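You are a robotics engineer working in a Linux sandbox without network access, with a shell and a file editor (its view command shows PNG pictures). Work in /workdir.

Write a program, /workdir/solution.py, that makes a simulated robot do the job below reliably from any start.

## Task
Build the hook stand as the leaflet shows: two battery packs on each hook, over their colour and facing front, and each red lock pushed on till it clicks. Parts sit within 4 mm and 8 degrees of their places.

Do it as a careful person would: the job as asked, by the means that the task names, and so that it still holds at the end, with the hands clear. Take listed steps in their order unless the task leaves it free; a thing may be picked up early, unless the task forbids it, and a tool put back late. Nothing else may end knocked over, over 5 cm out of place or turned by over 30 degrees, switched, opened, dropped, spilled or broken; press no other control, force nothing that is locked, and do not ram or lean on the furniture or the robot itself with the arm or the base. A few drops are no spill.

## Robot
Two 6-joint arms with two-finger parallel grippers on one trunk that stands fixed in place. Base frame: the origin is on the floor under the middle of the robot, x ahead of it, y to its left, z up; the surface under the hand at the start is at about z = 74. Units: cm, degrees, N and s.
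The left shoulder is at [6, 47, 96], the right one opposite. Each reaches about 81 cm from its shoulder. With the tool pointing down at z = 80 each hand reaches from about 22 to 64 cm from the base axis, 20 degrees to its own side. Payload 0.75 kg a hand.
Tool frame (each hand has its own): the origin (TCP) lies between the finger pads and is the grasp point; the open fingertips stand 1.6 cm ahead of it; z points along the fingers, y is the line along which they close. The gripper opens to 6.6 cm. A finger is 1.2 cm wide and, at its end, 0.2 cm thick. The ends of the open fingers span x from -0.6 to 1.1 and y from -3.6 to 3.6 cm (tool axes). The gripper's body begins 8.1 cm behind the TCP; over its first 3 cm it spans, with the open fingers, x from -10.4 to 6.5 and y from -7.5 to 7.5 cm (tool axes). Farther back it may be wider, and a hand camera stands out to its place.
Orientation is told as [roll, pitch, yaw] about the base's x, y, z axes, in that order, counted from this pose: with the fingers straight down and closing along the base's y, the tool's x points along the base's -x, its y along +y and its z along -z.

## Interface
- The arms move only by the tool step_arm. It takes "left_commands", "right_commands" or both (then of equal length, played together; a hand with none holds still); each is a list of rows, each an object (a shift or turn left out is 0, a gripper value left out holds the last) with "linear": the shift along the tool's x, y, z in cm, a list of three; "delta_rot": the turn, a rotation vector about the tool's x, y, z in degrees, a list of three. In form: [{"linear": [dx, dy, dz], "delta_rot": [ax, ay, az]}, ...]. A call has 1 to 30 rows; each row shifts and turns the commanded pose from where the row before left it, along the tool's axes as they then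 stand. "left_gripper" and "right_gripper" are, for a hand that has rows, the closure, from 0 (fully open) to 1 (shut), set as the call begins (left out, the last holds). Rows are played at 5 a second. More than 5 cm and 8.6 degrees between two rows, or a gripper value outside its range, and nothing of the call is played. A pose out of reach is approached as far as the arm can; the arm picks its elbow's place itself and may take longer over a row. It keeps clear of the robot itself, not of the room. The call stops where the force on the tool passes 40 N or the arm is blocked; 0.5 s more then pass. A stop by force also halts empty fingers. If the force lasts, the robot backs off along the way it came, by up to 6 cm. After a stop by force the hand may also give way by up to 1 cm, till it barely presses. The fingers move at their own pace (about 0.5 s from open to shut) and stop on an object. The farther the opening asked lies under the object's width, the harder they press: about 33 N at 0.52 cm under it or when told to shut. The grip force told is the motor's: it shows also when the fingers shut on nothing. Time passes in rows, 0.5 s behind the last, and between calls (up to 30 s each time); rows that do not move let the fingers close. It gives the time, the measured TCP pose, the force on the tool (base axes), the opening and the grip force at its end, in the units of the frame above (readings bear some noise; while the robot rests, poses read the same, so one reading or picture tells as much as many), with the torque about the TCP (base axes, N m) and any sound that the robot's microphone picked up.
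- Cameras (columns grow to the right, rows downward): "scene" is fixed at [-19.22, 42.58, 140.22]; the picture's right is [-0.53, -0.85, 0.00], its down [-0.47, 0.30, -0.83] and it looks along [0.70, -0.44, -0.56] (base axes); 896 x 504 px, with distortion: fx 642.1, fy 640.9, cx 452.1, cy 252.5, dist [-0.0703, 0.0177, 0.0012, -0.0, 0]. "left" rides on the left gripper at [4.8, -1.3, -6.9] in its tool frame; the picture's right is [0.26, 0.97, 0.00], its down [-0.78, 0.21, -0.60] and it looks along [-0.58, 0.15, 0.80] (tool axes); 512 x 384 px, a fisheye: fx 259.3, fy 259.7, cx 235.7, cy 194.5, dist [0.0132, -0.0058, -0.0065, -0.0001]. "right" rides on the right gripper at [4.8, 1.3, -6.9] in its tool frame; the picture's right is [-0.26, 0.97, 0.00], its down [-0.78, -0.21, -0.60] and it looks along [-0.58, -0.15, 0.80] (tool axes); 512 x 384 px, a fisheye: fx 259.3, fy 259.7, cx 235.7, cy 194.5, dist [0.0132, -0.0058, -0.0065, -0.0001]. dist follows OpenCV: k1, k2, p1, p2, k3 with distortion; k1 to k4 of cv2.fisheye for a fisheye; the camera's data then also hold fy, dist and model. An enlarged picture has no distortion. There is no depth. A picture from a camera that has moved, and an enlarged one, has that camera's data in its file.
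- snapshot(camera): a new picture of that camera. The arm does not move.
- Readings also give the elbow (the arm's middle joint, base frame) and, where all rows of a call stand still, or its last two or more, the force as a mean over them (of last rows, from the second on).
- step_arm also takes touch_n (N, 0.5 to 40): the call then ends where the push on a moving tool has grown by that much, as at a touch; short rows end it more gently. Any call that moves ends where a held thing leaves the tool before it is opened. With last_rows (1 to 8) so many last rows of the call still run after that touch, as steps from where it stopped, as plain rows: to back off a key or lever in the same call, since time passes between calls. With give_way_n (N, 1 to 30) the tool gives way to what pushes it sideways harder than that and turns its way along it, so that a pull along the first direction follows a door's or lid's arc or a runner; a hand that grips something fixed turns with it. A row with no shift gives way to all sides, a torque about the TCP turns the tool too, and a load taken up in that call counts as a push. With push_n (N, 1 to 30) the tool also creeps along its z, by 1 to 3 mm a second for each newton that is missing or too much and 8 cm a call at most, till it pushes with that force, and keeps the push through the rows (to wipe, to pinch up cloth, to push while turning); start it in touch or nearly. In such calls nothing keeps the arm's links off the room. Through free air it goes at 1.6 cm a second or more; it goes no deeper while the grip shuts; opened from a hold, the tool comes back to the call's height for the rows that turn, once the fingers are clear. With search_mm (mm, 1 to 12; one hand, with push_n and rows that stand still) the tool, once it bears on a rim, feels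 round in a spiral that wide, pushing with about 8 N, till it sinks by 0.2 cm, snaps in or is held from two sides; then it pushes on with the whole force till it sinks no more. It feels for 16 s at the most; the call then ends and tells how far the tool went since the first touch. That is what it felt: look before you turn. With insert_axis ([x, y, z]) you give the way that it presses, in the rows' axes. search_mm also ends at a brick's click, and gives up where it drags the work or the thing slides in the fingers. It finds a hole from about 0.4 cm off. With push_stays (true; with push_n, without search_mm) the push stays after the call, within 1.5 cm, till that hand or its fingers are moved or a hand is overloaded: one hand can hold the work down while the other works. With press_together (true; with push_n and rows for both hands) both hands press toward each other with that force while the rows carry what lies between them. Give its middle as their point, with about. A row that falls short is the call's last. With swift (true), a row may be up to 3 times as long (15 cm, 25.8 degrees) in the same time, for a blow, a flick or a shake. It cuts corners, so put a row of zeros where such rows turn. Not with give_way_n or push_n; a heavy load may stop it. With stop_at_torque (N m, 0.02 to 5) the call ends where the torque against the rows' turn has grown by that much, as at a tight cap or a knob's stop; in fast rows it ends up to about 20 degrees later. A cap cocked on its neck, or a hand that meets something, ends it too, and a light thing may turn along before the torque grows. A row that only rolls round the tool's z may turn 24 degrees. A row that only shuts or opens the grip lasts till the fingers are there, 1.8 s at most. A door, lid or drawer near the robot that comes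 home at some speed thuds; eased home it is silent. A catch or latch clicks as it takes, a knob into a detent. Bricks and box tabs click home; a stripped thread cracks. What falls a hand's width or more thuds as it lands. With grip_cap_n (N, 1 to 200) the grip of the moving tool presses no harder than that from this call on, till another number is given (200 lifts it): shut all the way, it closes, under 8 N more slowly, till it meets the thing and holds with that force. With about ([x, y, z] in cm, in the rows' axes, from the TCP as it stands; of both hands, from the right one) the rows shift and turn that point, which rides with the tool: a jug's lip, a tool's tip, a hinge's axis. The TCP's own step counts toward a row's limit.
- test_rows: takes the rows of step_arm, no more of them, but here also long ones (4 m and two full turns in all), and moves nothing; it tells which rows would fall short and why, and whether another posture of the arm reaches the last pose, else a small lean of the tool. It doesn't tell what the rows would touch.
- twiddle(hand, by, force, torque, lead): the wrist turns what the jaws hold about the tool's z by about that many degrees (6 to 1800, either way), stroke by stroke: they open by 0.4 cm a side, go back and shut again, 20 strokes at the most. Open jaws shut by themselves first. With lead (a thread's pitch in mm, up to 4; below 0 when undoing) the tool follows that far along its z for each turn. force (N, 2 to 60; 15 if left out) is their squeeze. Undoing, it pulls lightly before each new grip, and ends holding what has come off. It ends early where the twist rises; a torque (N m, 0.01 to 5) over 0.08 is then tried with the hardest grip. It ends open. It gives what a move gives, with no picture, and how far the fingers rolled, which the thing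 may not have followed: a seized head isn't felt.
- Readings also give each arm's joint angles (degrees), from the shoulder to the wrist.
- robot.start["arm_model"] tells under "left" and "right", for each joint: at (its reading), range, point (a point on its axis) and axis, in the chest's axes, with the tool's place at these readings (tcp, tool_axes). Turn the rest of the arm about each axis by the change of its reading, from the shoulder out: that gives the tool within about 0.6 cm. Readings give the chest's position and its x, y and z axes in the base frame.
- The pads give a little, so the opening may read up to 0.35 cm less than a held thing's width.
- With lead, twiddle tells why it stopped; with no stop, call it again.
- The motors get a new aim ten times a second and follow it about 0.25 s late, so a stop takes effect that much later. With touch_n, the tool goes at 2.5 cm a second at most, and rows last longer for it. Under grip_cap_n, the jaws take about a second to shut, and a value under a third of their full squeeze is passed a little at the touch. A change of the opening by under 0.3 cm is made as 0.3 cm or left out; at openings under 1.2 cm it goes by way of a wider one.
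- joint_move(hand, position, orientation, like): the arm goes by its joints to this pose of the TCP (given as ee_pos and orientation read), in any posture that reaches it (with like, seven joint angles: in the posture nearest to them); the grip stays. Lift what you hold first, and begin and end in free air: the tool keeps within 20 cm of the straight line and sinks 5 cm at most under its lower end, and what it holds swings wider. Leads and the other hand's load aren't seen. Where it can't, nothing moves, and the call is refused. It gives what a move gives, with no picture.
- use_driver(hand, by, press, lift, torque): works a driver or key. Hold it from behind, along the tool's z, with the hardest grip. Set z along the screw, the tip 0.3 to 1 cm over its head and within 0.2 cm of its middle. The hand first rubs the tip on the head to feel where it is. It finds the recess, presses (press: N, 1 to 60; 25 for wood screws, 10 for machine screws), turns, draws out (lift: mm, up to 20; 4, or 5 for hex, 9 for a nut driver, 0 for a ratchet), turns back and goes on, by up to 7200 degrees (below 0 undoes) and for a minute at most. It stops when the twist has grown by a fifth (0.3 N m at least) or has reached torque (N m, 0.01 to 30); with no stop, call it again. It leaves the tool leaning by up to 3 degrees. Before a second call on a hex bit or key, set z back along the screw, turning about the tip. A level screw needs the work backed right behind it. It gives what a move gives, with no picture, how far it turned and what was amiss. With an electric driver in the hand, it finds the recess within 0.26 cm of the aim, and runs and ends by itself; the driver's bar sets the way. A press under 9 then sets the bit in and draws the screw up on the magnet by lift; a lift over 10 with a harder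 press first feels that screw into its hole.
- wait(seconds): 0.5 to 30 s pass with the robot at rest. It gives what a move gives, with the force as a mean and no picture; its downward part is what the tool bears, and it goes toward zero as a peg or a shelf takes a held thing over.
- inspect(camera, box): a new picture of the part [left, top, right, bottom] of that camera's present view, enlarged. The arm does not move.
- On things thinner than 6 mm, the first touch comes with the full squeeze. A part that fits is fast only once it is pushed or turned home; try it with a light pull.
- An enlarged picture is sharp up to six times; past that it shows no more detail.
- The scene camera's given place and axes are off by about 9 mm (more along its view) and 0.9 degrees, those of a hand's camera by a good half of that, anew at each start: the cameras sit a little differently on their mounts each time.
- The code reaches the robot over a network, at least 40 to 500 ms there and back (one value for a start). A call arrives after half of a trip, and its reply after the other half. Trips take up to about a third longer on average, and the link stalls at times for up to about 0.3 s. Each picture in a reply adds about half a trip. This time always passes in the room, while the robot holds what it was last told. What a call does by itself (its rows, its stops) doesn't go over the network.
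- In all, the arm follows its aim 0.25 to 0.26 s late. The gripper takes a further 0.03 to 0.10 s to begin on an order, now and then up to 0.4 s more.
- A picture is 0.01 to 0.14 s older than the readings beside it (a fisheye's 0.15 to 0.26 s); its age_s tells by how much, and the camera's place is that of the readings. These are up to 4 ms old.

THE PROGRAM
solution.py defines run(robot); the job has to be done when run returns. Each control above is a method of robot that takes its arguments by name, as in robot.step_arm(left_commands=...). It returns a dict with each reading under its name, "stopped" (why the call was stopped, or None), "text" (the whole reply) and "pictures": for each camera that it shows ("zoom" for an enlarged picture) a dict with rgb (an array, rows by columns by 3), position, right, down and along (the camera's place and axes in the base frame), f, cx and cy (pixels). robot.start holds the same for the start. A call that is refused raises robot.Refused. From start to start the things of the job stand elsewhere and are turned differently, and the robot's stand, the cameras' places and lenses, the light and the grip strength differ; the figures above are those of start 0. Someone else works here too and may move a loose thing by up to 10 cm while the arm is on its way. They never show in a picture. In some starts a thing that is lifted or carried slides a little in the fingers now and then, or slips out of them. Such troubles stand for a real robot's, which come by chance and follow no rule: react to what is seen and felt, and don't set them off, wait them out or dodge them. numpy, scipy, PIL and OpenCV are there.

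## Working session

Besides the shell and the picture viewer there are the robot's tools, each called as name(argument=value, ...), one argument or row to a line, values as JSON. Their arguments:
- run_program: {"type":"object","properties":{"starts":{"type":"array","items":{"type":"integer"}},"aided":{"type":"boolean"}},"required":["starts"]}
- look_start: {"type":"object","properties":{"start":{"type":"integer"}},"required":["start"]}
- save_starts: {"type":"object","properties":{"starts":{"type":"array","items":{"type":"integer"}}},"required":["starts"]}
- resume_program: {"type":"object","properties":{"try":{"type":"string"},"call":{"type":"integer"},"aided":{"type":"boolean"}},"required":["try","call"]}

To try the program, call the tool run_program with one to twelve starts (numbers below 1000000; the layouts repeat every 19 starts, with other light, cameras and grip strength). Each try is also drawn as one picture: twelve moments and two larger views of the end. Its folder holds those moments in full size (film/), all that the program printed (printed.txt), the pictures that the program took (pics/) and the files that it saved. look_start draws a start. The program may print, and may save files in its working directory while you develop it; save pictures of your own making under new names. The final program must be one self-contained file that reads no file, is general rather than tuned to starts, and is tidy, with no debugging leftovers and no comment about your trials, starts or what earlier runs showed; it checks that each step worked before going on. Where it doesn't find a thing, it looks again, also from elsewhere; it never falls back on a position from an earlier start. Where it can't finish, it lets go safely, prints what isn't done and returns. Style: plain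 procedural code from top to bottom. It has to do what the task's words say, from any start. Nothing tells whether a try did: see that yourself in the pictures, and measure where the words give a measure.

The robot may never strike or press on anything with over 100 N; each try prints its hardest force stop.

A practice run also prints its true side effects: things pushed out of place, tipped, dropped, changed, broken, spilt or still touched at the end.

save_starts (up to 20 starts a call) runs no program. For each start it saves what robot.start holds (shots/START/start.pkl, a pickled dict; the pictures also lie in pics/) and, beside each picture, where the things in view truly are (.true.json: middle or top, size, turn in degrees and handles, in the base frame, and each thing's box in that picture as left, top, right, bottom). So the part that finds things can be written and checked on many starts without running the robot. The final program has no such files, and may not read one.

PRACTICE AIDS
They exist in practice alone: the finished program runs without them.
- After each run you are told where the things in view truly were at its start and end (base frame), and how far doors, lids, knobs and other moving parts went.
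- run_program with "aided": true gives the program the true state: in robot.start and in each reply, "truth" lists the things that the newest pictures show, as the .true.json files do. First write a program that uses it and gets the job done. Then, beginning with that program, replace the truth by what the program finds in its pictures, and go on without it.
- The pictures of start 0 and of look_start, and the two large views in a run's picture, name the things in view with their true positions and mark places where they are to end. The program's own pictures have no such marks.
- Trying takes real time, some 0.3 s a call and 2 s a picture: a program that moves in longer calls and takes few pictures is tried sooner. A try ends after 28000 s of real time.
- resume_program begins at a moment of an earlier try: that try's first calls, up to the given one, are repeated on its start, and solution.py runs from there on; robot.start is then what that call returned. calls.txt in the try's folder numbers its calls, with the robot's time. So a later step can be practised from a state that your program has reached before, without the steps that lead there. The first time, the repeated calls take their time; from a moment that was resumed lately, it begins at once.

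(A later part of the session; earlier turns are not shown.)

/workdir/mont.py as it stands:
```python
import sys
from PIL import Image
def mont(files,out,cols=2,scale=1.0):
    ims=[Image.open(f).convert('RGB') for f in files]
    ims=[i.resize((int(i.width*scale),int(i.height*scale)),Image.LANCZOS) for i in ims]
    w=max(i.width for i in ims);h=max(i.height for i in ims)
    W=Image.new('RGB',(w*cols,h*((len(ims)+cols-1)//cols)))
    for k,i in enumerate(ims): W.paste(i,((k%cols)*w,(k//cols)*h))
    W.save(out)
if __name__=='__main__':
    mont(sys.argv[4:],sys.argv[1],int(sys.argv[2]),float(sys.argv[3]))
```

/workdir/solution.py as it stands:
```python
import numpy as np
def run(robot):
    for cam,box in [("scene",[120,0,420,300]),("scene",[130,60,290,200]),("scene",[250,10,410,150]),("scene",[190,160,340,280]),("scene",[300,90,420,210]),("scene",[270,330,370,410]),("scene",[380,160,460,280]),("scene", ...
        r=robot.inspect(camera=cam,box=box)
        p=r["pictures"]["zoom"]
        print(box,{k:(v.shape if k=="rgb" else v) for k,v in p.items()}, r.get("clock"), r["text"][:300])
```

View /tmp/a.png

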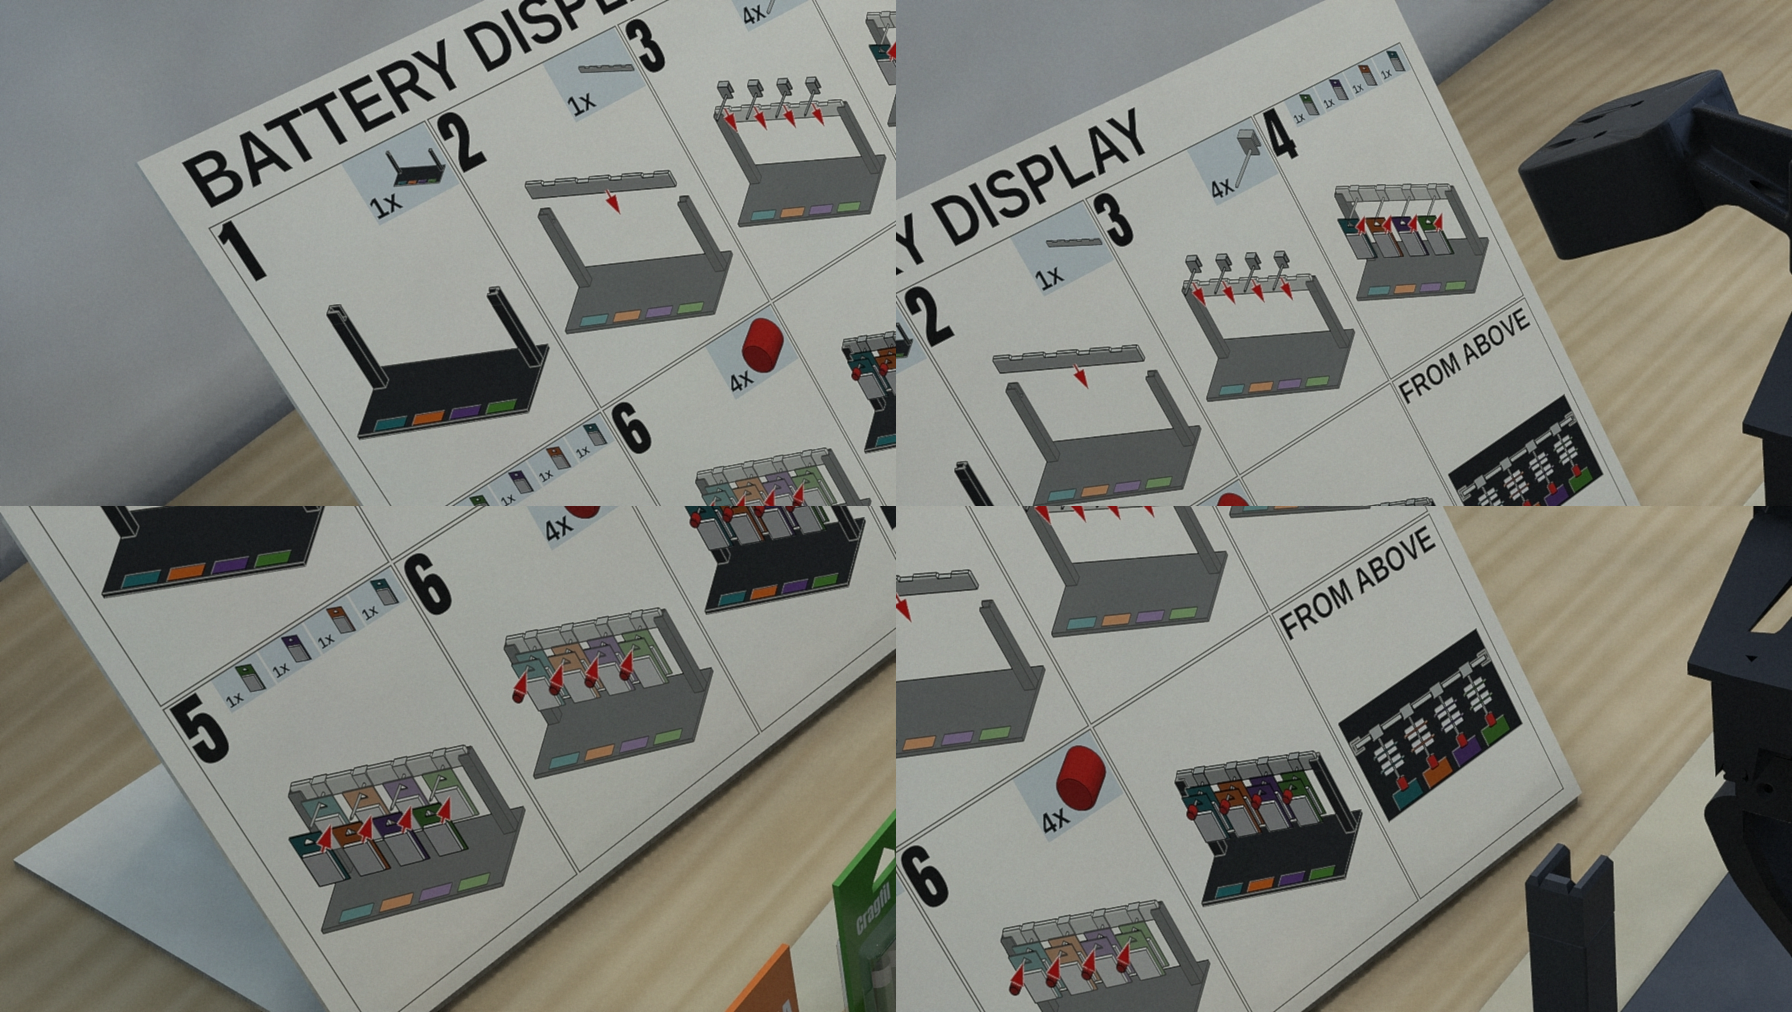

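View /tmp/b.png

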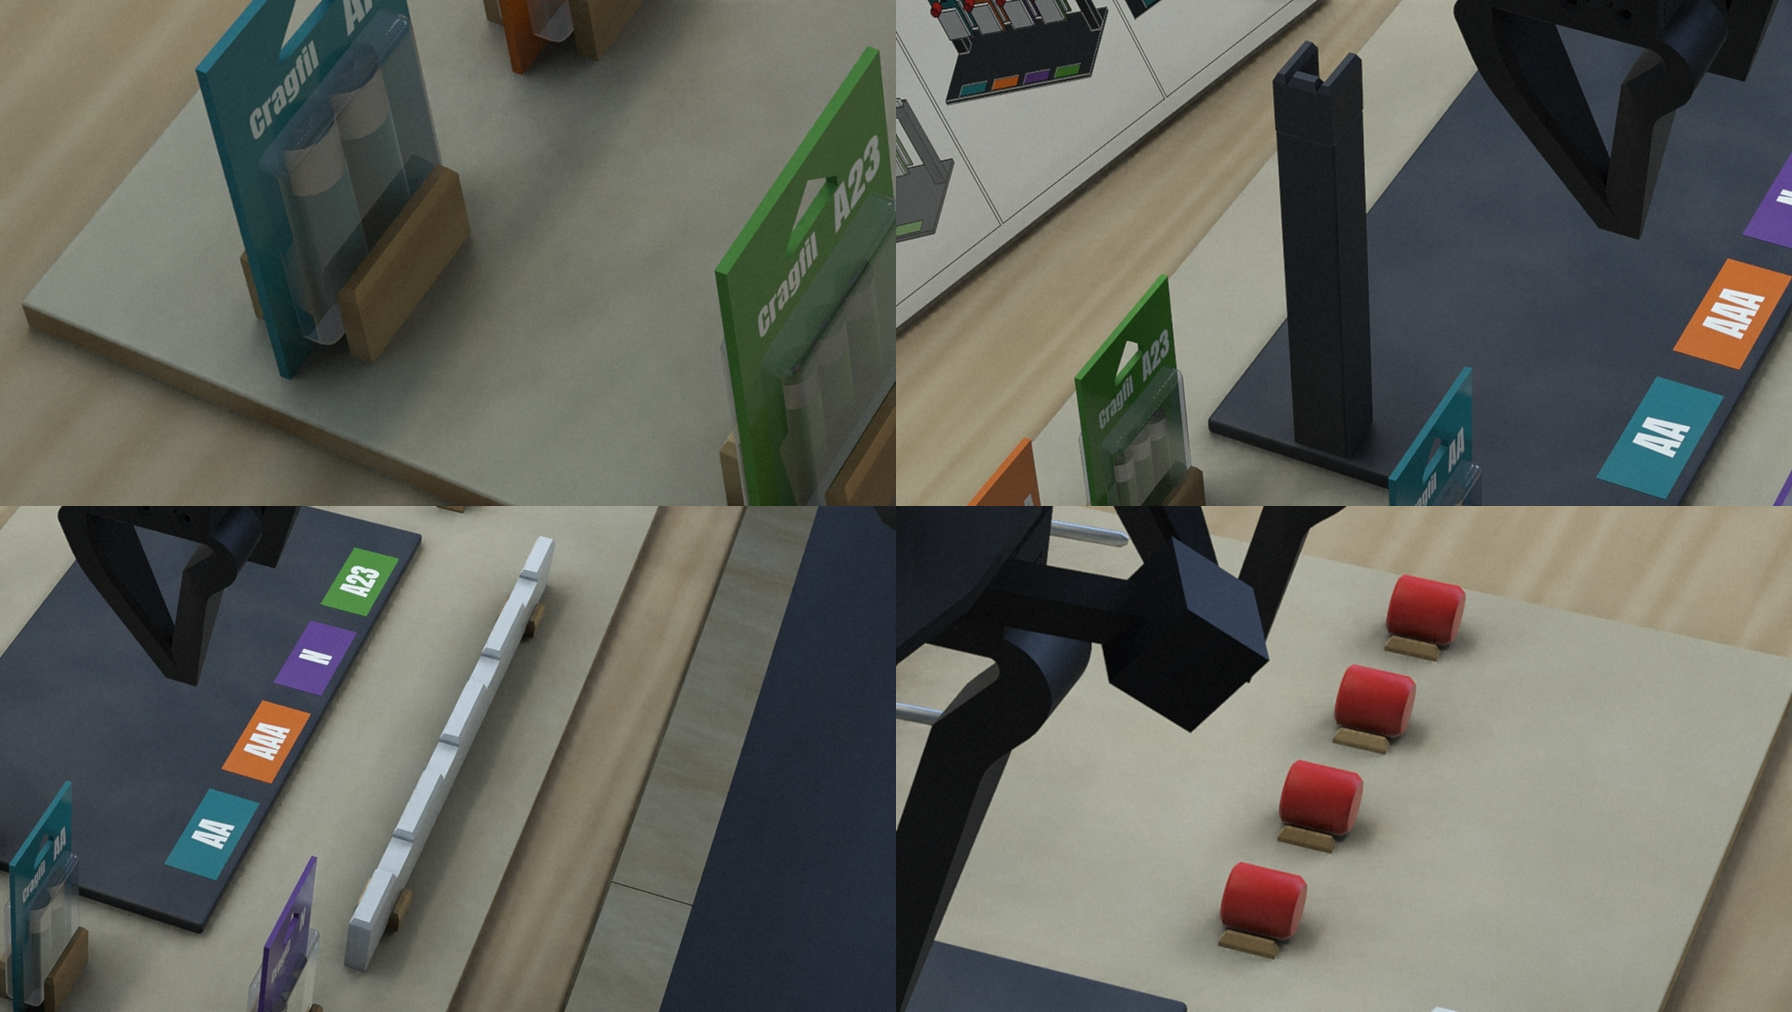

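```bash
cd /workdir; mkdir -p dev; cat > dev/x0.py <<'E'
import numpy as np, time, pickle, os
from scipy.spatial.transform import Rotation as Rot
np.set_printoptions(precision=2, suppress=True, linewidth=200)
R0=np.diag([-1.,1,-1])
def ori(rpy): return Rot.from_euler('xyz',rpy,degrees=True).as_matrix()@R0
def rows(p0,Ra,p1,Rb,step=3.0,ang=6.0,nmin=1):
    rv=Rot.from_matrix(Ra.T@Rb).as_rotvec(degrees=True)
    n=int(max(nmin,np.ceil(np.linalg.norm(p1-p0)/step),np.ceil(np.linalg.norm(rv)/ang)))
    out=[];R=Ra
    for i in range(n):
        out.append({"linear":list(map(float,R.T@(p1-p0)/n)),"delta_rot":list(map(float,rv/n))})
        R=R@Rot.from_rotvec(rv/n,degrees=True).as_matrix()
    return out
E
cat dev/x0.py > solution.py; cat >> solution.py <<'E'
def run(robot):
    print(os.getcwd(), os.listdir('.'))
    s=robot.start
    print(s.keys()); print(s.get('truth'))
    cmd={h:(np.array(s[h+'_ee_pos']),ori(s[h+'_orientation'])) for h in ('left','right')}
    log=[]
    def go(h,p,rpy,**kw):
        p=np.array(p,float);R=ori(rpy)
        rr=rows(*cmd[h],p,R)
        t=time.time()
        r=robot.step_arm(**{h+'_commands':rr},**kw)
        cmd[h]=(p,R)
        print('go',h,p,rpy,len(rr),'->',r[h+'_ee_pos'],r[h+'_orientation'],r[h+'_contact_force'],r['clock'],r['stopped'],list(r['pictures']),'%.1f'%(time.time()-t))
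        log.append(r)
        return r
    def z(cam,box):
        t=time.time()
        r=robot.inspect(camera=cam,box=box)
        p=r['pictures']['zoom']
        print('zoom',cam,box,p['rgb'].shape,p['f'],p['cx'],p['cy'],p['along'],list(r.keys()),'%.1f'%(time.time()-t))
    r=go('right',[40,-30,95],[0,0,0]); print(r['text'])
    r=go('right',[40,-30,95],[0,0,0])
    r=go('right',[40,-30,95],[0,0,0])
    r=go('right',[40,-30,95],[0,0,0])
    r=robot.wait(seconds=1); print(r['text'])
    for i in range(1,6): go('right',[40+0.1*i,-30,95],[0,0,0])
    for i in range(1,6): go('right',[40.5,-30,95+0.1*i],[0,0,0])
    go('right',[52,-33,86],[0,0,0])
    z('right',[0,0,512,384]); z('right',[136,100,336,250]); z('right',[0,0,200,150]); z('right',[190,120,280,190])
    r=robot.snapshot(camera='right'); print(r['text'],list(r.keys()))
    go('right',[52,-33,86],[0,0,0],right_gripper=1.0)
    go('right',[52,-33,86],[0,0,0])
    z('right',[0,0,512,384]); z('right',[136,120,336,270])
    go('right',[38,-33,82],[0,0,0],right_gripper=0.0)
    z('right',[136,80,336,230])
    go('right',[38,-33,92],[0,0,0])
    go('right',[34,-33,84],[0,0,180-30]) if False else None
    go('left',[44,20,92],[0,0,0])
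    z('left',[0,0,512,384])
    go('left',[52,10,98],[0,0,0])
    z('left',[0,0,512,384])
E
```

```text
(no output)
```

run_program(
  starts=[11],
  aided=true,
)

```text
start 11: the program ran to its end; ended at 27 s after 32 calls; force stops 0; side effects: none; picture: runs/003_start11/film.png
truly, at the start (base frame, cm): notched crossbar middle [30.8, -5.0, 76.3], turned -90.0 degrees; display hook middle [50.3, -27.2, 79.5], turned -90.0 degrees; battery pack middle [54.3, 34.5, 79.5], turned -90.0 degrees; battery pack middle [43.3, 17.3, 79.5], turned -90.0 degrees; display hook middle [50.3, -33.0, 79.5], turned -90.0 degrees; battery pack middle [54.3, 25.9, 79.5], turned -90.0 degrees; battery pack middle [32.3, 34.5, 79.5], turned -90.0 degrees; display hook middle [50.3, -38.8, 79.5], turned -90.0 degrees; battery pack middle [43.3, 25.9, 79.5], turned -90.0 degrees; battery pack middle [32.3, 17.3, 79.5], turned -90.0 degrees; display hook middle [50.3, -44.6, 79.5], turned -90.0 degrees; battery pack middle [54.3, 17.3, 79.5], turned -90.0 degrees; battery pack middle [43.3, 34.5, 79.5], turned -90.0 degrees; stop lock middle [37.3, -27.2, 75.7], turned -90.0 degrees; stop lock middle [37.3, -33.0, 75.7], turned -90.0 degrees; stop lock middle [37.3, -38.8, 75.7], turned -90.0 degrees
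truly, at the end (base frame, cm): notched crossbar middle [30.8, -5.0, 76.3], turned -90.0 degrees; display hook middle [50.3, -27.2, 79.5], turned -90.0 degrees; battery pack middle [54.3, 34.5, 79.5], turned -90.0 degrees; battery pack middle [43.3, 17.3, 79.5], turned -90.0 degrees; display hook middle [50.3, -33.0, 79.5], turned -90.0 degrees; battery pack middle [54.3, 25.9, 79.5], turned -90.0 degrees; battery pack middle [32.3, 34.5, 79.5], turned -90.0 degrees; display hook middle [50.3, -38.8, 79.5], turned -90.0 degrees; battery pack middle [43.3, 25.9, 79.5], turned -90.0 degrees; battery pack middle [32.3, 17.3, 79.5], turned -90.0 degrees; display hook middle [50.3, -44.6, 79.5], turned -90.0 degrees; battery pack middle [54.3, 17.3, 79.5], turned -90.0 degrees; battery pack middle [43.3, 34.5, 79.5], turned -90.0 degrees; stop lock middle [37.3, -27.2, 75.7], turned -90.0 degrees; stop lock middle [37.3, -33.0, 75.7], turned -90.0 degrees; stop lock middle [37.3, -38.8, 75.7], turned -90.0 degrees
 -30.03, 95.03] [0.4, 0.9, 0.1] [-1.4, -0.1, -1.6] 14.6 None [] 0.3
go right [ 52. -33.  86.] [0, 0, 0] 6 -> [51.7, -32.63, 86.07] [0.7, 0.6, -0.1] [-3.9, -2.1, -0.6] 16.4 None [] 0.6
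zoom right [0, 0, 512, 384] (512, 512, 3) 119.4 255.8 255.8 [ 0.57 -0.14 -0.81] ['stopped', 'text', '0.46 times; it has an f, cx and cy of its own', 'truth', 'pictures'] 0.6
zoom right [136, 100, 336, 250] (512, 512, 3) 602.5 254.9 307.9 [ 0.57 -0.14 -0.81] ['stopped', 'text', '2.32 times; it has an f, cx and cy of its own', 'truth', 'pictures'] 0.6
zoom right [0, 0, 200, 150] (512, 512, 3) 255.4 547.5 547.5 [ 0.57 -0.14 -0.81] ['stopped', 'text', '0.98 times; it has an f, cx and cy of its own', 'truth', 'pictures'] 0.5
zoom right [190, 120, 280, 190] (512, 512, 3) 1421.2 259.7 479.7 [ 0.57 -0.14 -0.81] ['stopped', 'text', '5.48 times; it has an f, cx and cy of its own', 'truth', 'pictures'] 0.5
taken ['stopped', 'text', 'taken', 'truth', 'pictures']
go right [ 52. -33.  86.] [0, 0, 0] 1 -> [51.85, -32.54, 86.09] [1.0, 0.4, -0.1] [-2.7, 0.5, 0.3] 18.7 None [] 0.4
go right [ 52. -33.  86.] [0, 0, 0] 1 -> [51.86, -32.54, 86.09] [1.0, 0.4, -0.1] [-2.5, -0.4, 0.7] 19.5 None [] 0.3
zoom right [0, 0, 512, 384] (512, 512, 3) 119.4 255.8 255.8 [ 0.57 -0.14 -0.81] ['stopped', 'text', '0.46 times; it has an f, cx and cy of its own', 'truth', 'pictures'] 0.6
zoom right [136, 120, 336, 270] (512, 512, 3) 613.4 254.9 254.4 [ 0.57 -0.14 -0.81] ['stopped', 'text', '2.37 times; it has an f, cx and cy of its own', 'truth', 'pictures'] 0.6
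go right [ 38. -33.  82.] [0, 0, 0] 5 -> [38.26, -32.74, 81.67] [0.6, 0.8, 0.0] [2.0, 1.0, -2.7] 21.5 None [] 0.5
zoom right [136, 80, 336, 230] (512, 512, 3) 588.6 254.9 359.6 [ 0.57 -0.14 -0.81] ['stopped', 'text', '2.27 times; it has an f, cx and cy of its own', 'truth', 'pictures'] 0.5
go right [ 38. -33.  92.] [0, 0, 0] 4 -> [37.46, -33.07, 91.41] [0.5, 1.2, 0.0] [0.2, -0.2, -2.3] 23.2 None [] 0.5
go left [44. 20. 92.] [0, 0, 0] 6 -> [43.81, 19.73, 91.95] [0.2, 0.4, -0.2] [-1.7, 1.7, 0.5] 25.0 None [] 1.0
zoom left [0, 0, 512, 384] (512, 512, 3) 119.4 255.8 255.8 [ 0.57  0.15 -0.8 ] ['stopped', 'text', '0.46 times; it has an f, cx and cy of its own', 'truth', 'pictures'] 0.8
go left [52. 10. 98.] [0, 0, 0] 5 -> [51.0, 11.72, 97.3] [-0.9, -1.1, -0.3] [0.3, -0.9, 0.8] 27.2 None [] 0.7
zoom left [0, 0, 512, 384] (512, 512, 3) 119.4 255.8 255.8 [ 0.59  0.14 -0.8 ] ['stopped', 'text', '0.46 times; it has an f, cx and cy of its own', 'truth', 'pictures'] 0.7
```

```bash
cd /workdir; cut -c1-220 runs/003_start11/printed.txt | head -75; ls runs/003_start11/pics; python3 mont.py /tmp/a.png 3 1 $(ls runs/003_start11/pics/*zoom*.png | sed -n '1,2p;4,7p')
```

```text
/workdir/runs/003_start11 ['.link', 'solution.py', 'printed.txt', 'pics']
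dict_keys(['stopped', 'text', 'clock', 'left_ee_pos', 'left_orientation', 'left_contact_force', 'left_moment', 'left_gripper_width', 'left_gripper_force', 'left_joint angles', 'left_elbow', 'right_ee_pos', 'right_orienta
[{'name': 'notched crossbar', 'centre': [30.8, -5.0, 76.3], 'size': [32.2, 1.0, 3.1], 'yaw': -90.0, 'tilt': 0, 'foot_top_z': [74.8, 77.9]}, {'name': 'display hook', 'centre': [50.3, -27.2, 79.5], 'size': [2.4, 2.8, 9.9],
go right [ 40. -30.  95.] [0, 0, 0] 8 -> [40.06, -29.98, 94.57] [0.4, 0.6, -0.2] [3.4, 1.5, 1.0] 2.2 None [] 0.8
clock: 2.2
left_ee_pos: [34.13, 24.21, 103.98]
left_orientation: [0.8, 0.9, -0.2]
left_contact_force: [-0.1, -0.2, -0.5]
left_moment: [0.0, -0.01, 0.02]
left_gripper_width: 6.6
left_gripper_force: 0.1
left_joint angles: [39.0, 1.4, 0.0, 92.2, 0.0, 87.6, 38.8]
left_elbow: [11.19, 42.79, 125.8]
right_ee_pos: [40.06, -29.98, 94.57]
right_orientation: [0.4, 0.6, -0.2]
right_contact_force: [3.4, 1.5, 1.0]
right_moment: [-0.04, 0.05, -0.03]
right_gripper_width: 6.6
right_gripper_force: 0.0
right_joint angles: [26.2, 8.0, 0.0, 102.2, 0.7, 70.3, 26.1]
right_elbow: [15.0, -42.59, 124.91]
right joints allow a turn about the tool's z of: [150.0, -200.0]
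chest position: [-0.01, 0.0, 95.99]
chest axes: [[1.0, 0.0, 0.0], [0.0, 1.0, 0.0], [0.0, 0.0, 1.0]]
go right [ 40. -30.  95.] [0, 0, 0] 1 -> [40.05, -29.97, 94.57] [0.5, 0.6, -0.1] [3.1, 2.3, 0.8] 3.0 None [] 0.3
go right [ 40. -30.  95.] [0, 0, 0] 1 -> [40.04, -29.98, 94.57] [0.5, 0.6, -0.1] [2.8, 1.9, -0.6] 3.9 None [] 0.3
go right [ 40. -30.  95.] [0, 0, 0] 1 -> [40.03, -29.98, 94.57] [0.5, 0.6, -0.1] [3.7, 1.4, -1.4] 4.7 None [] 0.3
clock: 6.3
left_ee_pos: [34.13, 24.21, 103.99]
left_orientation: [0.8, 0.9, -0.2]
left_contact_force: [-1.0, 0.1, -0.2]
left_mean force: [-0.24, 0.05, -0.11]
left_moment: [0.0, 0.01, 0.01]
left_gripper_width: 6.6
left_gripper_force: 0.0
left_joint angles: [39.0, 1.4, 0.0, 92.2, 0.0, 87.6, 38.8]
left_elbow: [11.19, 42.79, 125.8]
right_ee_pos: [40.02, -29.99, 94.57]
right_orientation: [0.5, 0.6, -0.1]
right_contact_force: [2.6, 1.4, 0.4]
right_mean force: [3.0, 1.57, -0.09]
right_moment: [-0.01, 0.02, -0.01]
right_gripper_width: 6.6
right_gripper_force: 0.0
right_joint angles: [26.2, 7.9, 0.0, 102.3, 0.8, 70.2, 26.0]
right_elbow: [15.0, -42.59, 124.91]
chest position: [-0.01, 0.0, 95.99]
chest axes: [[1.0, 0.0, 0.0], [0.0, 1.0, 0.0], [0.0, 0.0, 1.0]]
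go right [ 40.1 -30.   95. ] [0, 0, 0] 1 -> [40.01, -29.99, 94.57] [0.5, 0.6, -0.1] [3.6, 1.3, 0.0] 7.2 None [] 0.7
go right [ 40.2 -30.   95. ] [0, 0, 0] 1 -> [39.98, -30.0, 94.58] [0.4, 0.7, 0.0] [-0.7, 0.6, -0.6] 8.0 None [] 0.3
go right [ 40.3 -30.   95. ] [0, 0, 0] 1 -> [39.98, -30.0, 94.59] [0.4, 0.7, 0.0] [0.2, 0.8, -2.1] 8.8 None [] 0.3
go right [ 40.4 -30.   95. ] [0, 0, 0] 1 -> [40.05, -30.02, 94.64] [0.5, 0.7, 0.1] [-1.9, 0.1, -0.5] 9.7 None [] 0.3
go right [ 40.5 -30.   95. ] [0, 0, 0] 1 -> [40.14, -30.0, 94.73] [0.5, 0.5, 0.1] [-2.4, -0.1, -1.6] 10.5 None [] 0.3
go right [ 40.5 -30.   95.1] [0, 0, 0] 1 -> [40.09, -30.01, 94.81] [0.5, 0.7, 0.1] [-2.0, -1.3, -0.3] 11.3 None [] 0.3
go right [ 40.5 -30.   95.2] [0, 0, 0] 1 -> [40.06, -30.03, 94.83] [0.4, 0.8, 0.1] [-1.0, -0.9, 0.0] 12.1 None [] 0.3
go right [ 40.5 -30.   95.3] [0, 0, 0] 1 -> [40.15, -29.99, 94.98] [0.5, 0.7, 0.1] [-1.2, -0.5, -1.1] 13.0 None [] 0.6
go right [ 40.5 -30.   95.4] [0, 0, 0] 1 -> [40.12, -30.01, 95.0] [0.4, 0.8, 0.1] [-2.2, 0.1, -0.4] 13.8 None [] 0.3
go right [ 40.5 -30.   95.5] [0, 0, 0] 1 -> [40.07, -30.03, 95.03] [0.4, 0.9, 0.1] [-1.4, -0.1, -1.6] 14.6 None [] 0.3
go right [ 52. -33.  86.] [0, 0, 0] 6 -> [51.7, -32.63, 86.07] [0.7, 0.6, -0.1] [-3.9, -2.1, -0.6] 16.4 None [] 0.6
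zoom right [0, 0, 512, 384] (512, 512, 3) 119.4 255.8 255.8 [ 0.57 -0.14 -0.81] ['stopped', 'text', '0.46 times; it has an f, cx and cy of its own', 'truth', 'pictures'] 0.6
zoom right [136, 100, 336, 250] (512, 512, 3) 602.5 254.9 307.9 [ 0.57 -0.14 -0.81] ['stopped', 'text', '2.32 times; it has an f, cx and cy of its own', 'truth', 'pictures'] 0.6
zoom right [0, 0, 200, 150] (512, 512, 3) 255.4 547.5 547.5 [ 0.57 -0.14 -0.81] ['stopped', 'text', '0.98 times; it has an f, cx and cy of its own', 'truth', 'pictures'] 0.5
zoom right [190, 120, 280, 190] (512, 512, 3) 1421.2 259.7 479.7 [ 0.57 -0.14 -0.81] ['stopped', 'text', '5.48 times; it has an f, cx and cy of its own', 'truth', 'pictures'] 0.5
taken ['stopped', 'text', 'taken', 'truth', 'pictures']
go right [ 52. -33.  86.] [0, 0, 0] 1 -> [51.85, -32.54, 86.09] [1.0, 0.4, -0.1] [-2.7, 0.5, 0.3] 18.7 None [] 0.4
go right [ 52. -33.  86.] [0, 0, 0] 1 -> [51.86, -32.54, 86.09] [1.0, 0.4, -0.1] [-2.5, -0.4, 0.7] 19.5 None [] 0.3
zoom right [0, 0, 512, 384] (512, 512, 3) 119.4 255.8 255.8 [ 0.57 -0.14 -0.81] ['stopped', 'text', '0.46 times; it has an f, cx and cy of its own', 'truth', 'pictures'] 0.6
zoom right [136, 120, 336, 270] (512, 512, 3) 613.4 254.9 254.4 [ 0.57 -0.14 -0.81] ['stopped', 'text', '2.37 times; it has an f, cx and cy of its own', 'truth', 'pictures'] 0.6
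go right [ 38. -33.  82.] [0, 0, 0] 5 -> [38.26, -32.74, 81.67] [0.6, 0.8, 0.0] [2.0, 1.0, -2.7] 21.5 None [] 0.5
zoom right [136, 80, 336, 230] (512, 512, 3) 588.6 254.9 359.6 [ 0.57 -0.14 -0.81] ['stopped', 'text', '2.27 times; it has an f, cx and cy of its own', 'truth', 'pictures'] 0.5
go right [ 38. -33.  92.] [0, 0, 0] 4 -> [37.46, -33.07, 91.41] [0.5, 1.2, 0.0] [0.2, -0.2, -2.3] 23.2 None [] 0.5
go left [44. 20. 92.] [0, 0, 0] 6 -> [43.81, 19.73, 91.95] [0.2, 0.4, -0.2] [-1.7, 1.7, 0.5] 25.0 None [] 1.0
zoom left [0, 0, 512, 384] (512, 512, 3) 119.4 255.8 255.8 [ 0.57  0.15 -0.8 ] ['stopped', 'text', '0.46 times; it has an f, cx and cy of its own', 'truth', 'pictures'] 0.8
go left [52. 10. 98.] [0, 0, 0] 5 -> [51.0, 11.72, 97.3] [-0.9, -1.1, -0.3] [0.3, -0.9, 0.8] 27.2 None [] 0.7
zoom left [0, 0, 512, 384] (512, 512, 3) 119.4 255.8 255.8 [ 0.59  0.14 -0.8 ] ['stopped', 'text', '0.46 times; it has an f, cx and cy of its own', 'truth', 'pictures'] 0.7
000_left.json
000_left.png
000_right.json
000_right.png
000_scene.json
000_scene.png
019_zoom.json
019_zoom.png
020_zoom.json
020_zoom.png
021_zoom.json
021_zoom.png
022_zoom.json
022_zoom.png
024_right.json
024_right.png
027_zoom.json
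027_zoom.png
028_zoom.json
028_zoom.png
030_zoom.json
030_zoom.png
034_zoom.json
034_zoom.png
036_zoom.json
036_zoom.png
```

View /tmp/a.png

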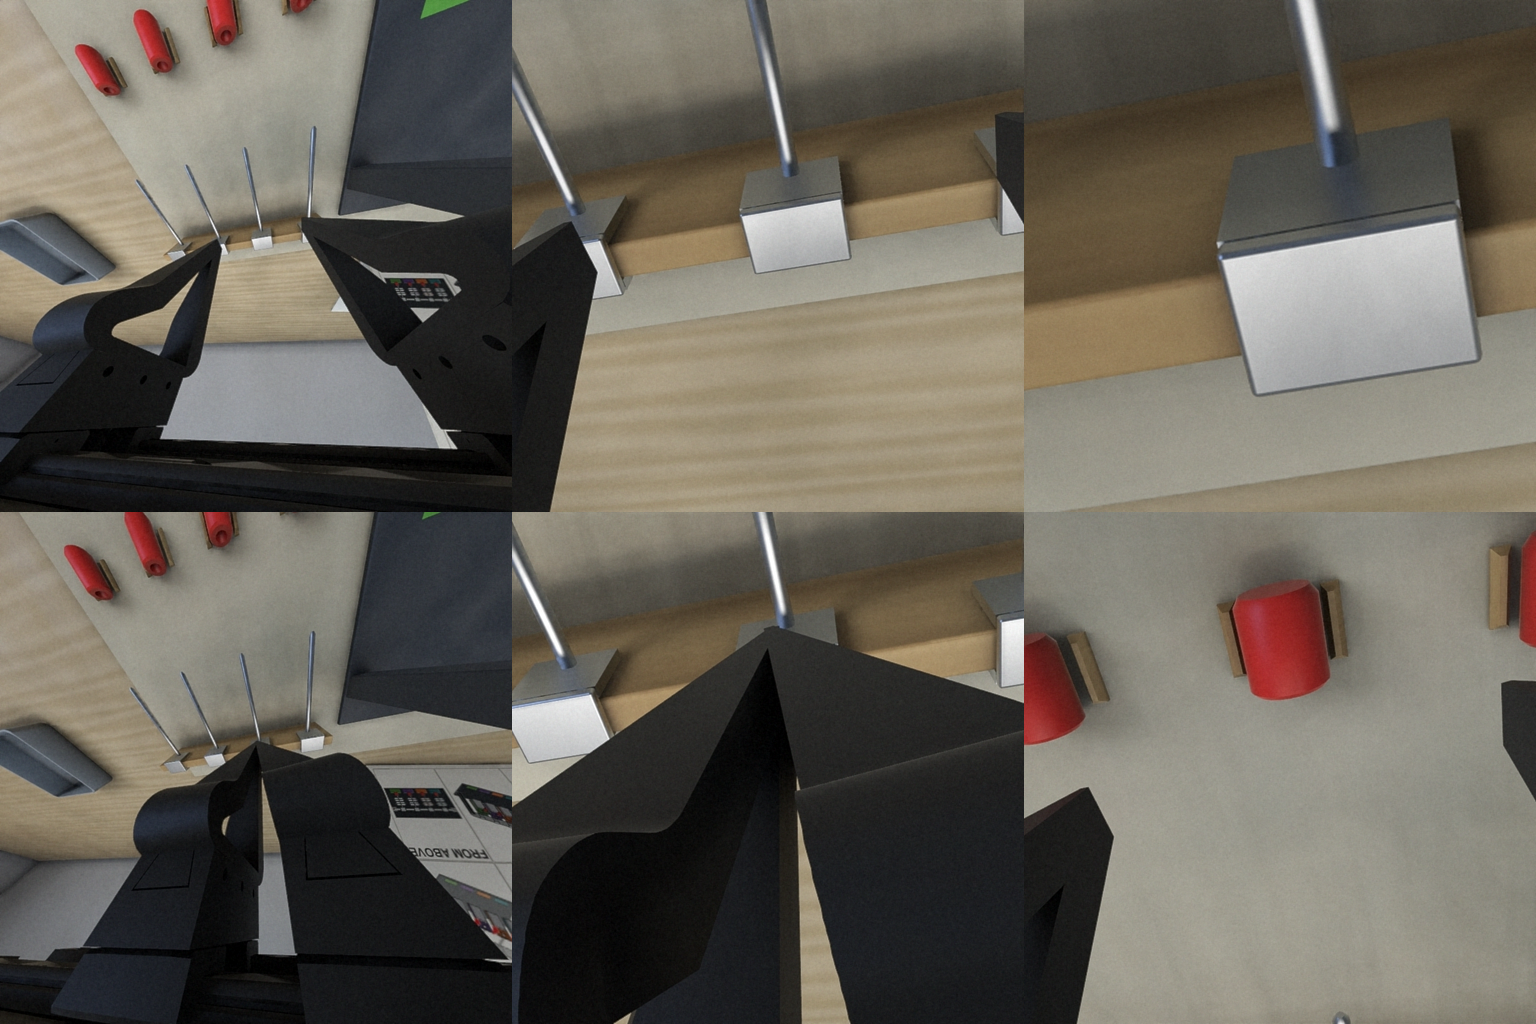

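```bash
cd /workdir
cat > dev/kin0.py <<'E'
SIDE={'left':1,'right':-1}
def rz(a): c,s=np.cos(a),np.sin(a); return np.array([[c,-s,0],[s,c,0],[0,0,1.]])
def ry(a): c,s=np.cos(a),np.sin(a); return np.array([[c,0,s],[0,1.,0],[-s,0,c]])
def rx(a): c,s=np.cos(a),np.sin(a); return np.array([[1.,0,0],[0,c,-s],[0,s,c]])
L1,L2,L3,BEND=30.58,30.0,19.98,np.radians(11.25)
def fk(h,q):
    s=SIDE[h]; q=np.radians(q)
    A=rz(-s*q[0]); e=np.array([6,47*s,96.])+A@ry(q[1]+BEND)@[0,0,L1]
    B=A@ry(q[1]+q[2]); w=e+B@[0,0,L2]
    R=B@rz(-s*q[3])@ry(q[4])@rz(-s*q[5])
    return w+R[:,2]*L3,R
def ik(h,p,R,flip=False):
    s=SIDE[h]; w=p-R[:,2]*L3-[6,47*s,96.]
    d=np.linalg.norm(w)
    if d>L1+L2-0.01: return None
    a=np.arctan2(w[1],w[0]); el=np.arccos((d*d-L1*L1-L2*L2)/(2*L1*L2))
    up=np.arctan2(np.hypot(w[0],w[1]),w[2])-np.arctan2(L2*np.sin(el),L1+L2*np.cos(el))
    M=(rz(a)@ry(up+el)).T@R
    b=np.arccos(np.clip(M[2,2],-1,1)); f=-1 if flip else 1
    return np.degrees([-s*a,up-BEND,el+BEND,-s*np.arctan2(f*M[1,2],f*M[0,2]),f*b,-s*np.arctan2(f*M[2,1],-f*M[2,0])])
E
cat dev/x0.py dev/kin0.py > /tmp/t.py; cat >> /tmp/t.py <<'E'
for s in (0,5,18):
  d=pickle.load(open(f'shots/{s}/start.pkl','rb'))
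  for h in SIDE:
    m=d['arm_model'][h]; q=np.delete(m['at'],2)
    p,R=fk(h,q); print(p-[0,0,96]-m['tcp'], np.abs(R.T-m['tool_axes']).max(), np.abs(R-ori(d[h+'_orientation'])).max(), ik(h,p,R)-q)
    c=d['pictures'][h]; C=np.array([c['right'],c['down'],c['along']]).T
    print('   cam',R.T@(c['position']-p),(R.T@C).T.round(4).tolist())
E
python3 /tmp/t.py; python3 - <<'E'
from PIL import Image
print(Image.open('/workdir/runs/003_start11/film.png').size)
E
```

```text
[-0.01 -0.01 -0.01] 0.000857989622815455 0.0008995757720909043 [ 0. -0. -0.  0.  0.  0.]
   cam [ 4.77 -1.24 -6.86] [[0.2575, 0.9664, 0.0022], [-0.7743, 0.2077, -0.5977], [-0.5781, 0.1521, 0.8016]]
[-0.    0.   -0.02] 0.0008398615489667062 0.0005582468186595205 [ 0. -0.  0.  0. -0.  0.]
   cam [ 4.77  1.31 -7.  ] [[-0.2561, 0.9666, 0.0012], [-0.7746, -0.2045, -0.5983], [-0.5781, -0.1542, 0.8013]]
[ 0.    0.   -0.01] 0.0007509100821663992 0.0016038249988428034 [ 0.  0. -0. -0.  0.  0.]
   cam [ 4.8  -1.26 -6.88] [[0.2589, 0.9659, 0.0005], [-0.7752, 0.2081, -0.5966], [-0.5764, 0.1541, 0.8025]]
[-0.01  0.   -0.01] 0.0008117314426015643 0.0016097677598682948 [ 0.  0.  0.  0. -0.  0.]
   cam [ 4.78  1.27 -6.97] [[-0.2548, 0.967, 0.0005], [-0.776, -0.2042, -0.5968], [-0.5769, -0.1525, 0.8024]]
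[-0.   -0.   -0.02] 0.0008558653222418937 0.0009815024508378753 [ 0. -0.  0. -0. -0.  0.]
   cam [ 4.78 -1.25 -6.88] [[0.2568, 0.9665, -0.0009], [-0.7749, 0.2054, -0.5978], [-0.5776, 0.1542, 0.8016]]
[-0.   -0.   -0.01] 0.0007952760786475721 0.000953565672433496 [ 0. -0.  0. -0.  0.  0.]
   cam [ 4.69  1.25 -6.9 ] [[-0.2566, 0.9665, -0.0012], [-0.7747, -0.2064, -0.5978], [-0.578, -0.1523, 0.8016]]
(1280, 1000)
```

View /workdir/runs/003_start11/film.png

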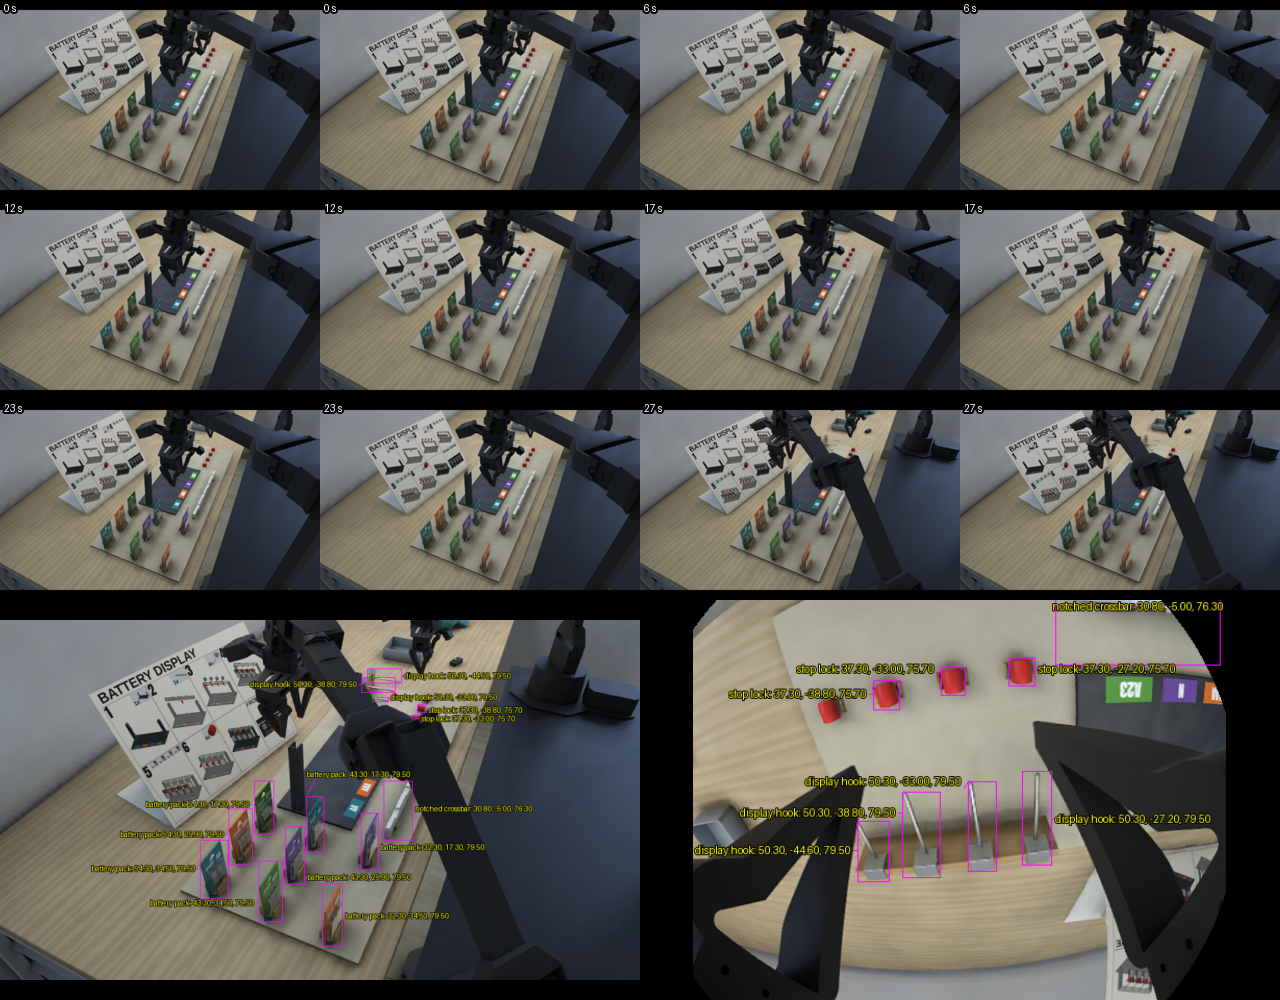

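```bash
cd /workdir; cat > dev/x1.py <<'E'
def cam_mount(h):
    s=SIDE[h]
    return np.array([4.77,-1.28*s,-6.9]), Rot.from_matrix(np.array([[0.257*s,0.9665,0],[-0.7748,0.206*s,-0.5977],[-0.5776,0.1535*s,0.8017]]).T).as_matrix()
class Rig:
    def __init__(s,robot):
        s.r=robot; st=robot.start; s.last=st; s.log=[]
        s.q={h:np.delete(st[h+'_joint angles'],2) for h in SIDE}
        s.cmd={h:(np.array(st[h+'_ee_pos']),ori(st[h+'_orientation'])) for h in SIDE}
    def goq(s,h,q,**kw):
        q=np.array(q,float); q0=s.q[h]
        n=int(np.ceil(max(np.abs(q-q0).sum()/7,1))); P=[fk(h,q0+(q-q0)*(i+1)/n) for i in range(n)]
        rr=[]; a=s.cmd[h]
        for b in P: rr+=rows(*a,*b,step=4.5,ang=8); a=b
        for i in range(0,len(rr),30): r=s.r.step_arm(**{h+'_commands':rr[i:i+30]},**kw)
        s.cmd[h]=a; s.q[h]=q; s.last=r
        print('goq',h,q,'err',np.delete(r[h+'_joint angles'],2)-q,r['stopped'])
        s.log.append(('move',h,q,{k:v for k,v in r.items() if k not in('text','truth')}))
    def line(s,h,p,R,**kw):
        p=np.array(p,float); r=s.r.step_arm(**{h+'_commands':rows(*s.cmd[h],p,R)},**kw)
        s.cmd[h]=(p,R); s.last=r
        q=ik(h,p,R,s.q[h][4]<0)
        if q is not None: s.q[h]=q
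        s.log.append(('move',h,q,{k:v for k,v in r.items() if k not in('text','truth')}))
        return r
    def shot(s,cam,target,half,tag=''):
        if cam=='scene': c=s.r.start['pictures']['scene']; p=c['position']; C=np.array([c['right'],c['down'],c['along']]).T
        else:
            m,M=cam_mount(cam); R=ori(s.last[cam+'_orientation']); p=s.last[cam+'_ee_pos']+R@m; C=R@M; c=s.r.start['pictures'][cam]
        v=C.T@(np.array(target)-p)
        if cam=='scene':
            u=v[:2]/v[2]; r2=u@u; u=u*(1+c['dist'][0]*r2+c['dist'][1]*r2*r2)
        else: u=v[:2]/np.linalg.norm(v[:2])*np.arccos(v[2]/np.linalg.norm(v))
        u=u*c['f']+[c['cx'],c['cy']]; w=max(half/np.linalg.norm(v)*c['f'],36)
        H,W=c['rgb'].shape[:2]
        box=[int(max(0,u[0]-w)),int(max(0,u[1]-w)),int(min(W,u[0]+w)),int(min(H,u[1]+w))]
        if box[2]-box[0]<10 or box[3]-box[1]<10: print('out of view',tag); return
        s.box(cam,box,tag)
    def box(s,cam,box,tag=''):
        r=s.r.inspect(camera=cam,box=box); s.log.append(('pic',cam,tag,r['pictures']['zoom'],{k:v for k,v in s.last.items() if k not in('text','truth','pictures')},box,r.get('truth')))
    def save(s): pickle.dump(s.log,open('log.pkl','wb'))
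def tool(yaw,tilt,roll=0):
    return rz(np.radians(yaw))@ry(np.radians(-tilt))@R0@rz(np.radians(roll))
def aim(h,target,dist,R,off=(0,0,0)):
    m,M=cam_mount(h); return np.array(target)-R@M[:,2]*dist-R@m+np.array(off)
E
cat dev/x0.py dev/kin0.py dev/x1.py > solution.py; cat >> solution.py <<'E'
X0,Y0=30.8,0
PLAN=[
 ('right',[40,-28,92],(0,0,0),[('wide',),('hooks',[50,-31,79],12)]),
 ('right',[43,-28,84],(0,0,0),[('wide',),('hookfront',[53,-28,79.5],3),('hooktip',[45.5,-28,78.8],1.5)]),
 ('right',[53,-45,82],(70,0,0),[('wide',),('hookside',[54,-39.6,79.5],3),('hookside2',[50,-39.6,79.5],6)]),
 ('right',[53,-45,92],(70,0,0),[]),
 ('right',[47,-34,85],(0,-25,0),[('wide',),('lockhole',[38,-33.8,75.7],2)]),
 ('right',[54,-32,87],(20,0,150),[('wide',),('hookback',[54,-33.8,80],3),('lockhole',[38,-33.8,75.7],2)]),
 ('right',[50,-25,96],(20,10,0),[]),
 ('right',[51,-16,94],(20,20,0),[('wide',),('post',[53,-15.5,88],2.5)]),
 ('right',[48,-9,91],(30,40,70),[('wide',),('post',[53,-15.5,88],2.5)]),
 ('right',[48,-12,96],(20,25,0),[]),
 ('right',[58,-13,93],(30,65,0),[('wide',)]),
 ('right',[40,-14,95],(0,0,0),[('wide',)]),
 ('right',[27,-12,82],(0,0,0),[('wide',),('barnotch',[30.8,-10,77],3),('barend',[30.8,-15,76.5],3)]),
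 ('right',[30,-24,83],(70,0,0),[('wide',),('barend',[30.8,-16,76.5],3)]),
 ('right',[30,-30,100],(0,0,0),[]),
 ('left',[25,22,90],(0,10,0),[('wide',),('pack',[32.3,22.3,80],6),('hole',[32.3,22.3,82.5],3)]),
 ('left',[33,31,90],(-80,0,0),[('wide',),('packside',[32.3,22.3,80],6)]),
 ('left',[42,24,92],(-10,0,150),[('wide',),('packback',[32.3,22.3,80],6)]),
 ('left',[44,14,98],(-20,20,0),[('wide',),('post',[53,15.5,88],2.5)]),
 ('left',[36,2,90],(-20,20,0),[('wide',)]),
]
def run(robot):
    g=Rig(robot)
    for h,p,(a,b,c),shots in PLAN:
        R=tool(a,b,c); q=ik(h,np.array(p,float),R)
        if q is None: print('unreachable',p); continue
        g.line(h,p,R) if len(rows(*g.cmd[h],np.array(p),R))<=30 else g.goq(h,q)
        print(h,p,q,np.delete(g.last[h+'_joint angles'],2)-q,g.last['stopped'])
        for s in shots:
            if s[0]=='wide': g.box(h,[40,0,440,384],'wide')
            else: g.shot(h,s[1],s[2],s[0])
    g.save()
E
python3 -c "
from solution import *
for h,p,(a,b,c),shots in PLAN: print(h,p,ik(h,np.array(p,float),tool(a,b,c)))"
```

```text
right [40, -28, 92] [ 29.2   11.03 103.21   0.    65.76  29.2 ]
right [43, -28, 84] [ 27.18  22.8  102.54   0.    54.65  27.18]
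right [53, -45, 82] [  2.44  33.46  88.22   0.    58.32 -67.56]
right [53, -45, 92] [  2.44  25.47  81.06   0.    73.47 -67.56]
right [47, -34, 85] [14.73 39.6  74.39  6.17 90.28 13.43]
right [54, -32, 87] [ 17.35  34.95  74.9    0.    70.15 147.35]
right [50, -25, 96] [27.06 21.15 80.67 -1.32 68.26  7.44]
right [51, -16, 94] [36.61 27.03 76.91 -6.69 57.01 19.32]
right [48, -9, 91] [ 45.64  24.57  94.31 -24.99  24.22 105.14]
right [48, -12, 96] [ 43.31  23.92  79.35 -11.91  54.14  28.37]
right [58, -13, 93] [  34.48   29.34   97.01 -160.03   11.98  162.33]
right [40, -14, 95] [44.14 24.68 76.43  0.   78.89 44.14]
right [27, -12, 82] [ 59.04  23.92 105.42   0.    50.66  59.04]
right [30, -24, 83] [ 43.78  11.8  123.05   0.    45.15 -26.22]
right [30, -30, 100] [ 35.31 -10.98 113.69   0.    77.29  35.31]
left [25, 22, 90] [ 58.15  -2.92 126.47 -10.84  51.64  64.54]
left [33, 31, 90] [ 30.65   0.08 122.16  -0.    57.76 -49.35]
left [42, 24, 92] [  32.57   17.56   93.57   -0.     68.87 -127.43]
left [44, 14, 98] [44.16 17.35 84.33 -9.28 60.27 27.48]
left [36, 2, 90] [ 61.07  30.71  78.68 -15.68  56.27  48.17]
```

```bash
cd /workdir; python3 - <<'E'
s=open('solution.py').read()
s=s.replace(" ('right',[53,-45,82]"," ('right',[50,-46,88],(70,0,0),[]),\n ('right',[53,-46,82]")
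s=s.replace("('right',[58,-13,93],(30,65,0),[('wide',)]),","('right',[59,-12,95],(25,48,0),[('wide',),('above',[69,-8,80],6)]),")
s=s.replace(" ('right',[54,-32,87]"," ('right',[50,-34,92],(0,0,0),[]),\n ('right',[54,-32,87]")
s=s.replace(" ('left',[42,24,92]"," ('left',[38,28,93],(-80,0,0),[]),\n ('left',[42,24,92]")
open('solution.py','w').write(s)
E
```

```text
(no output)
```

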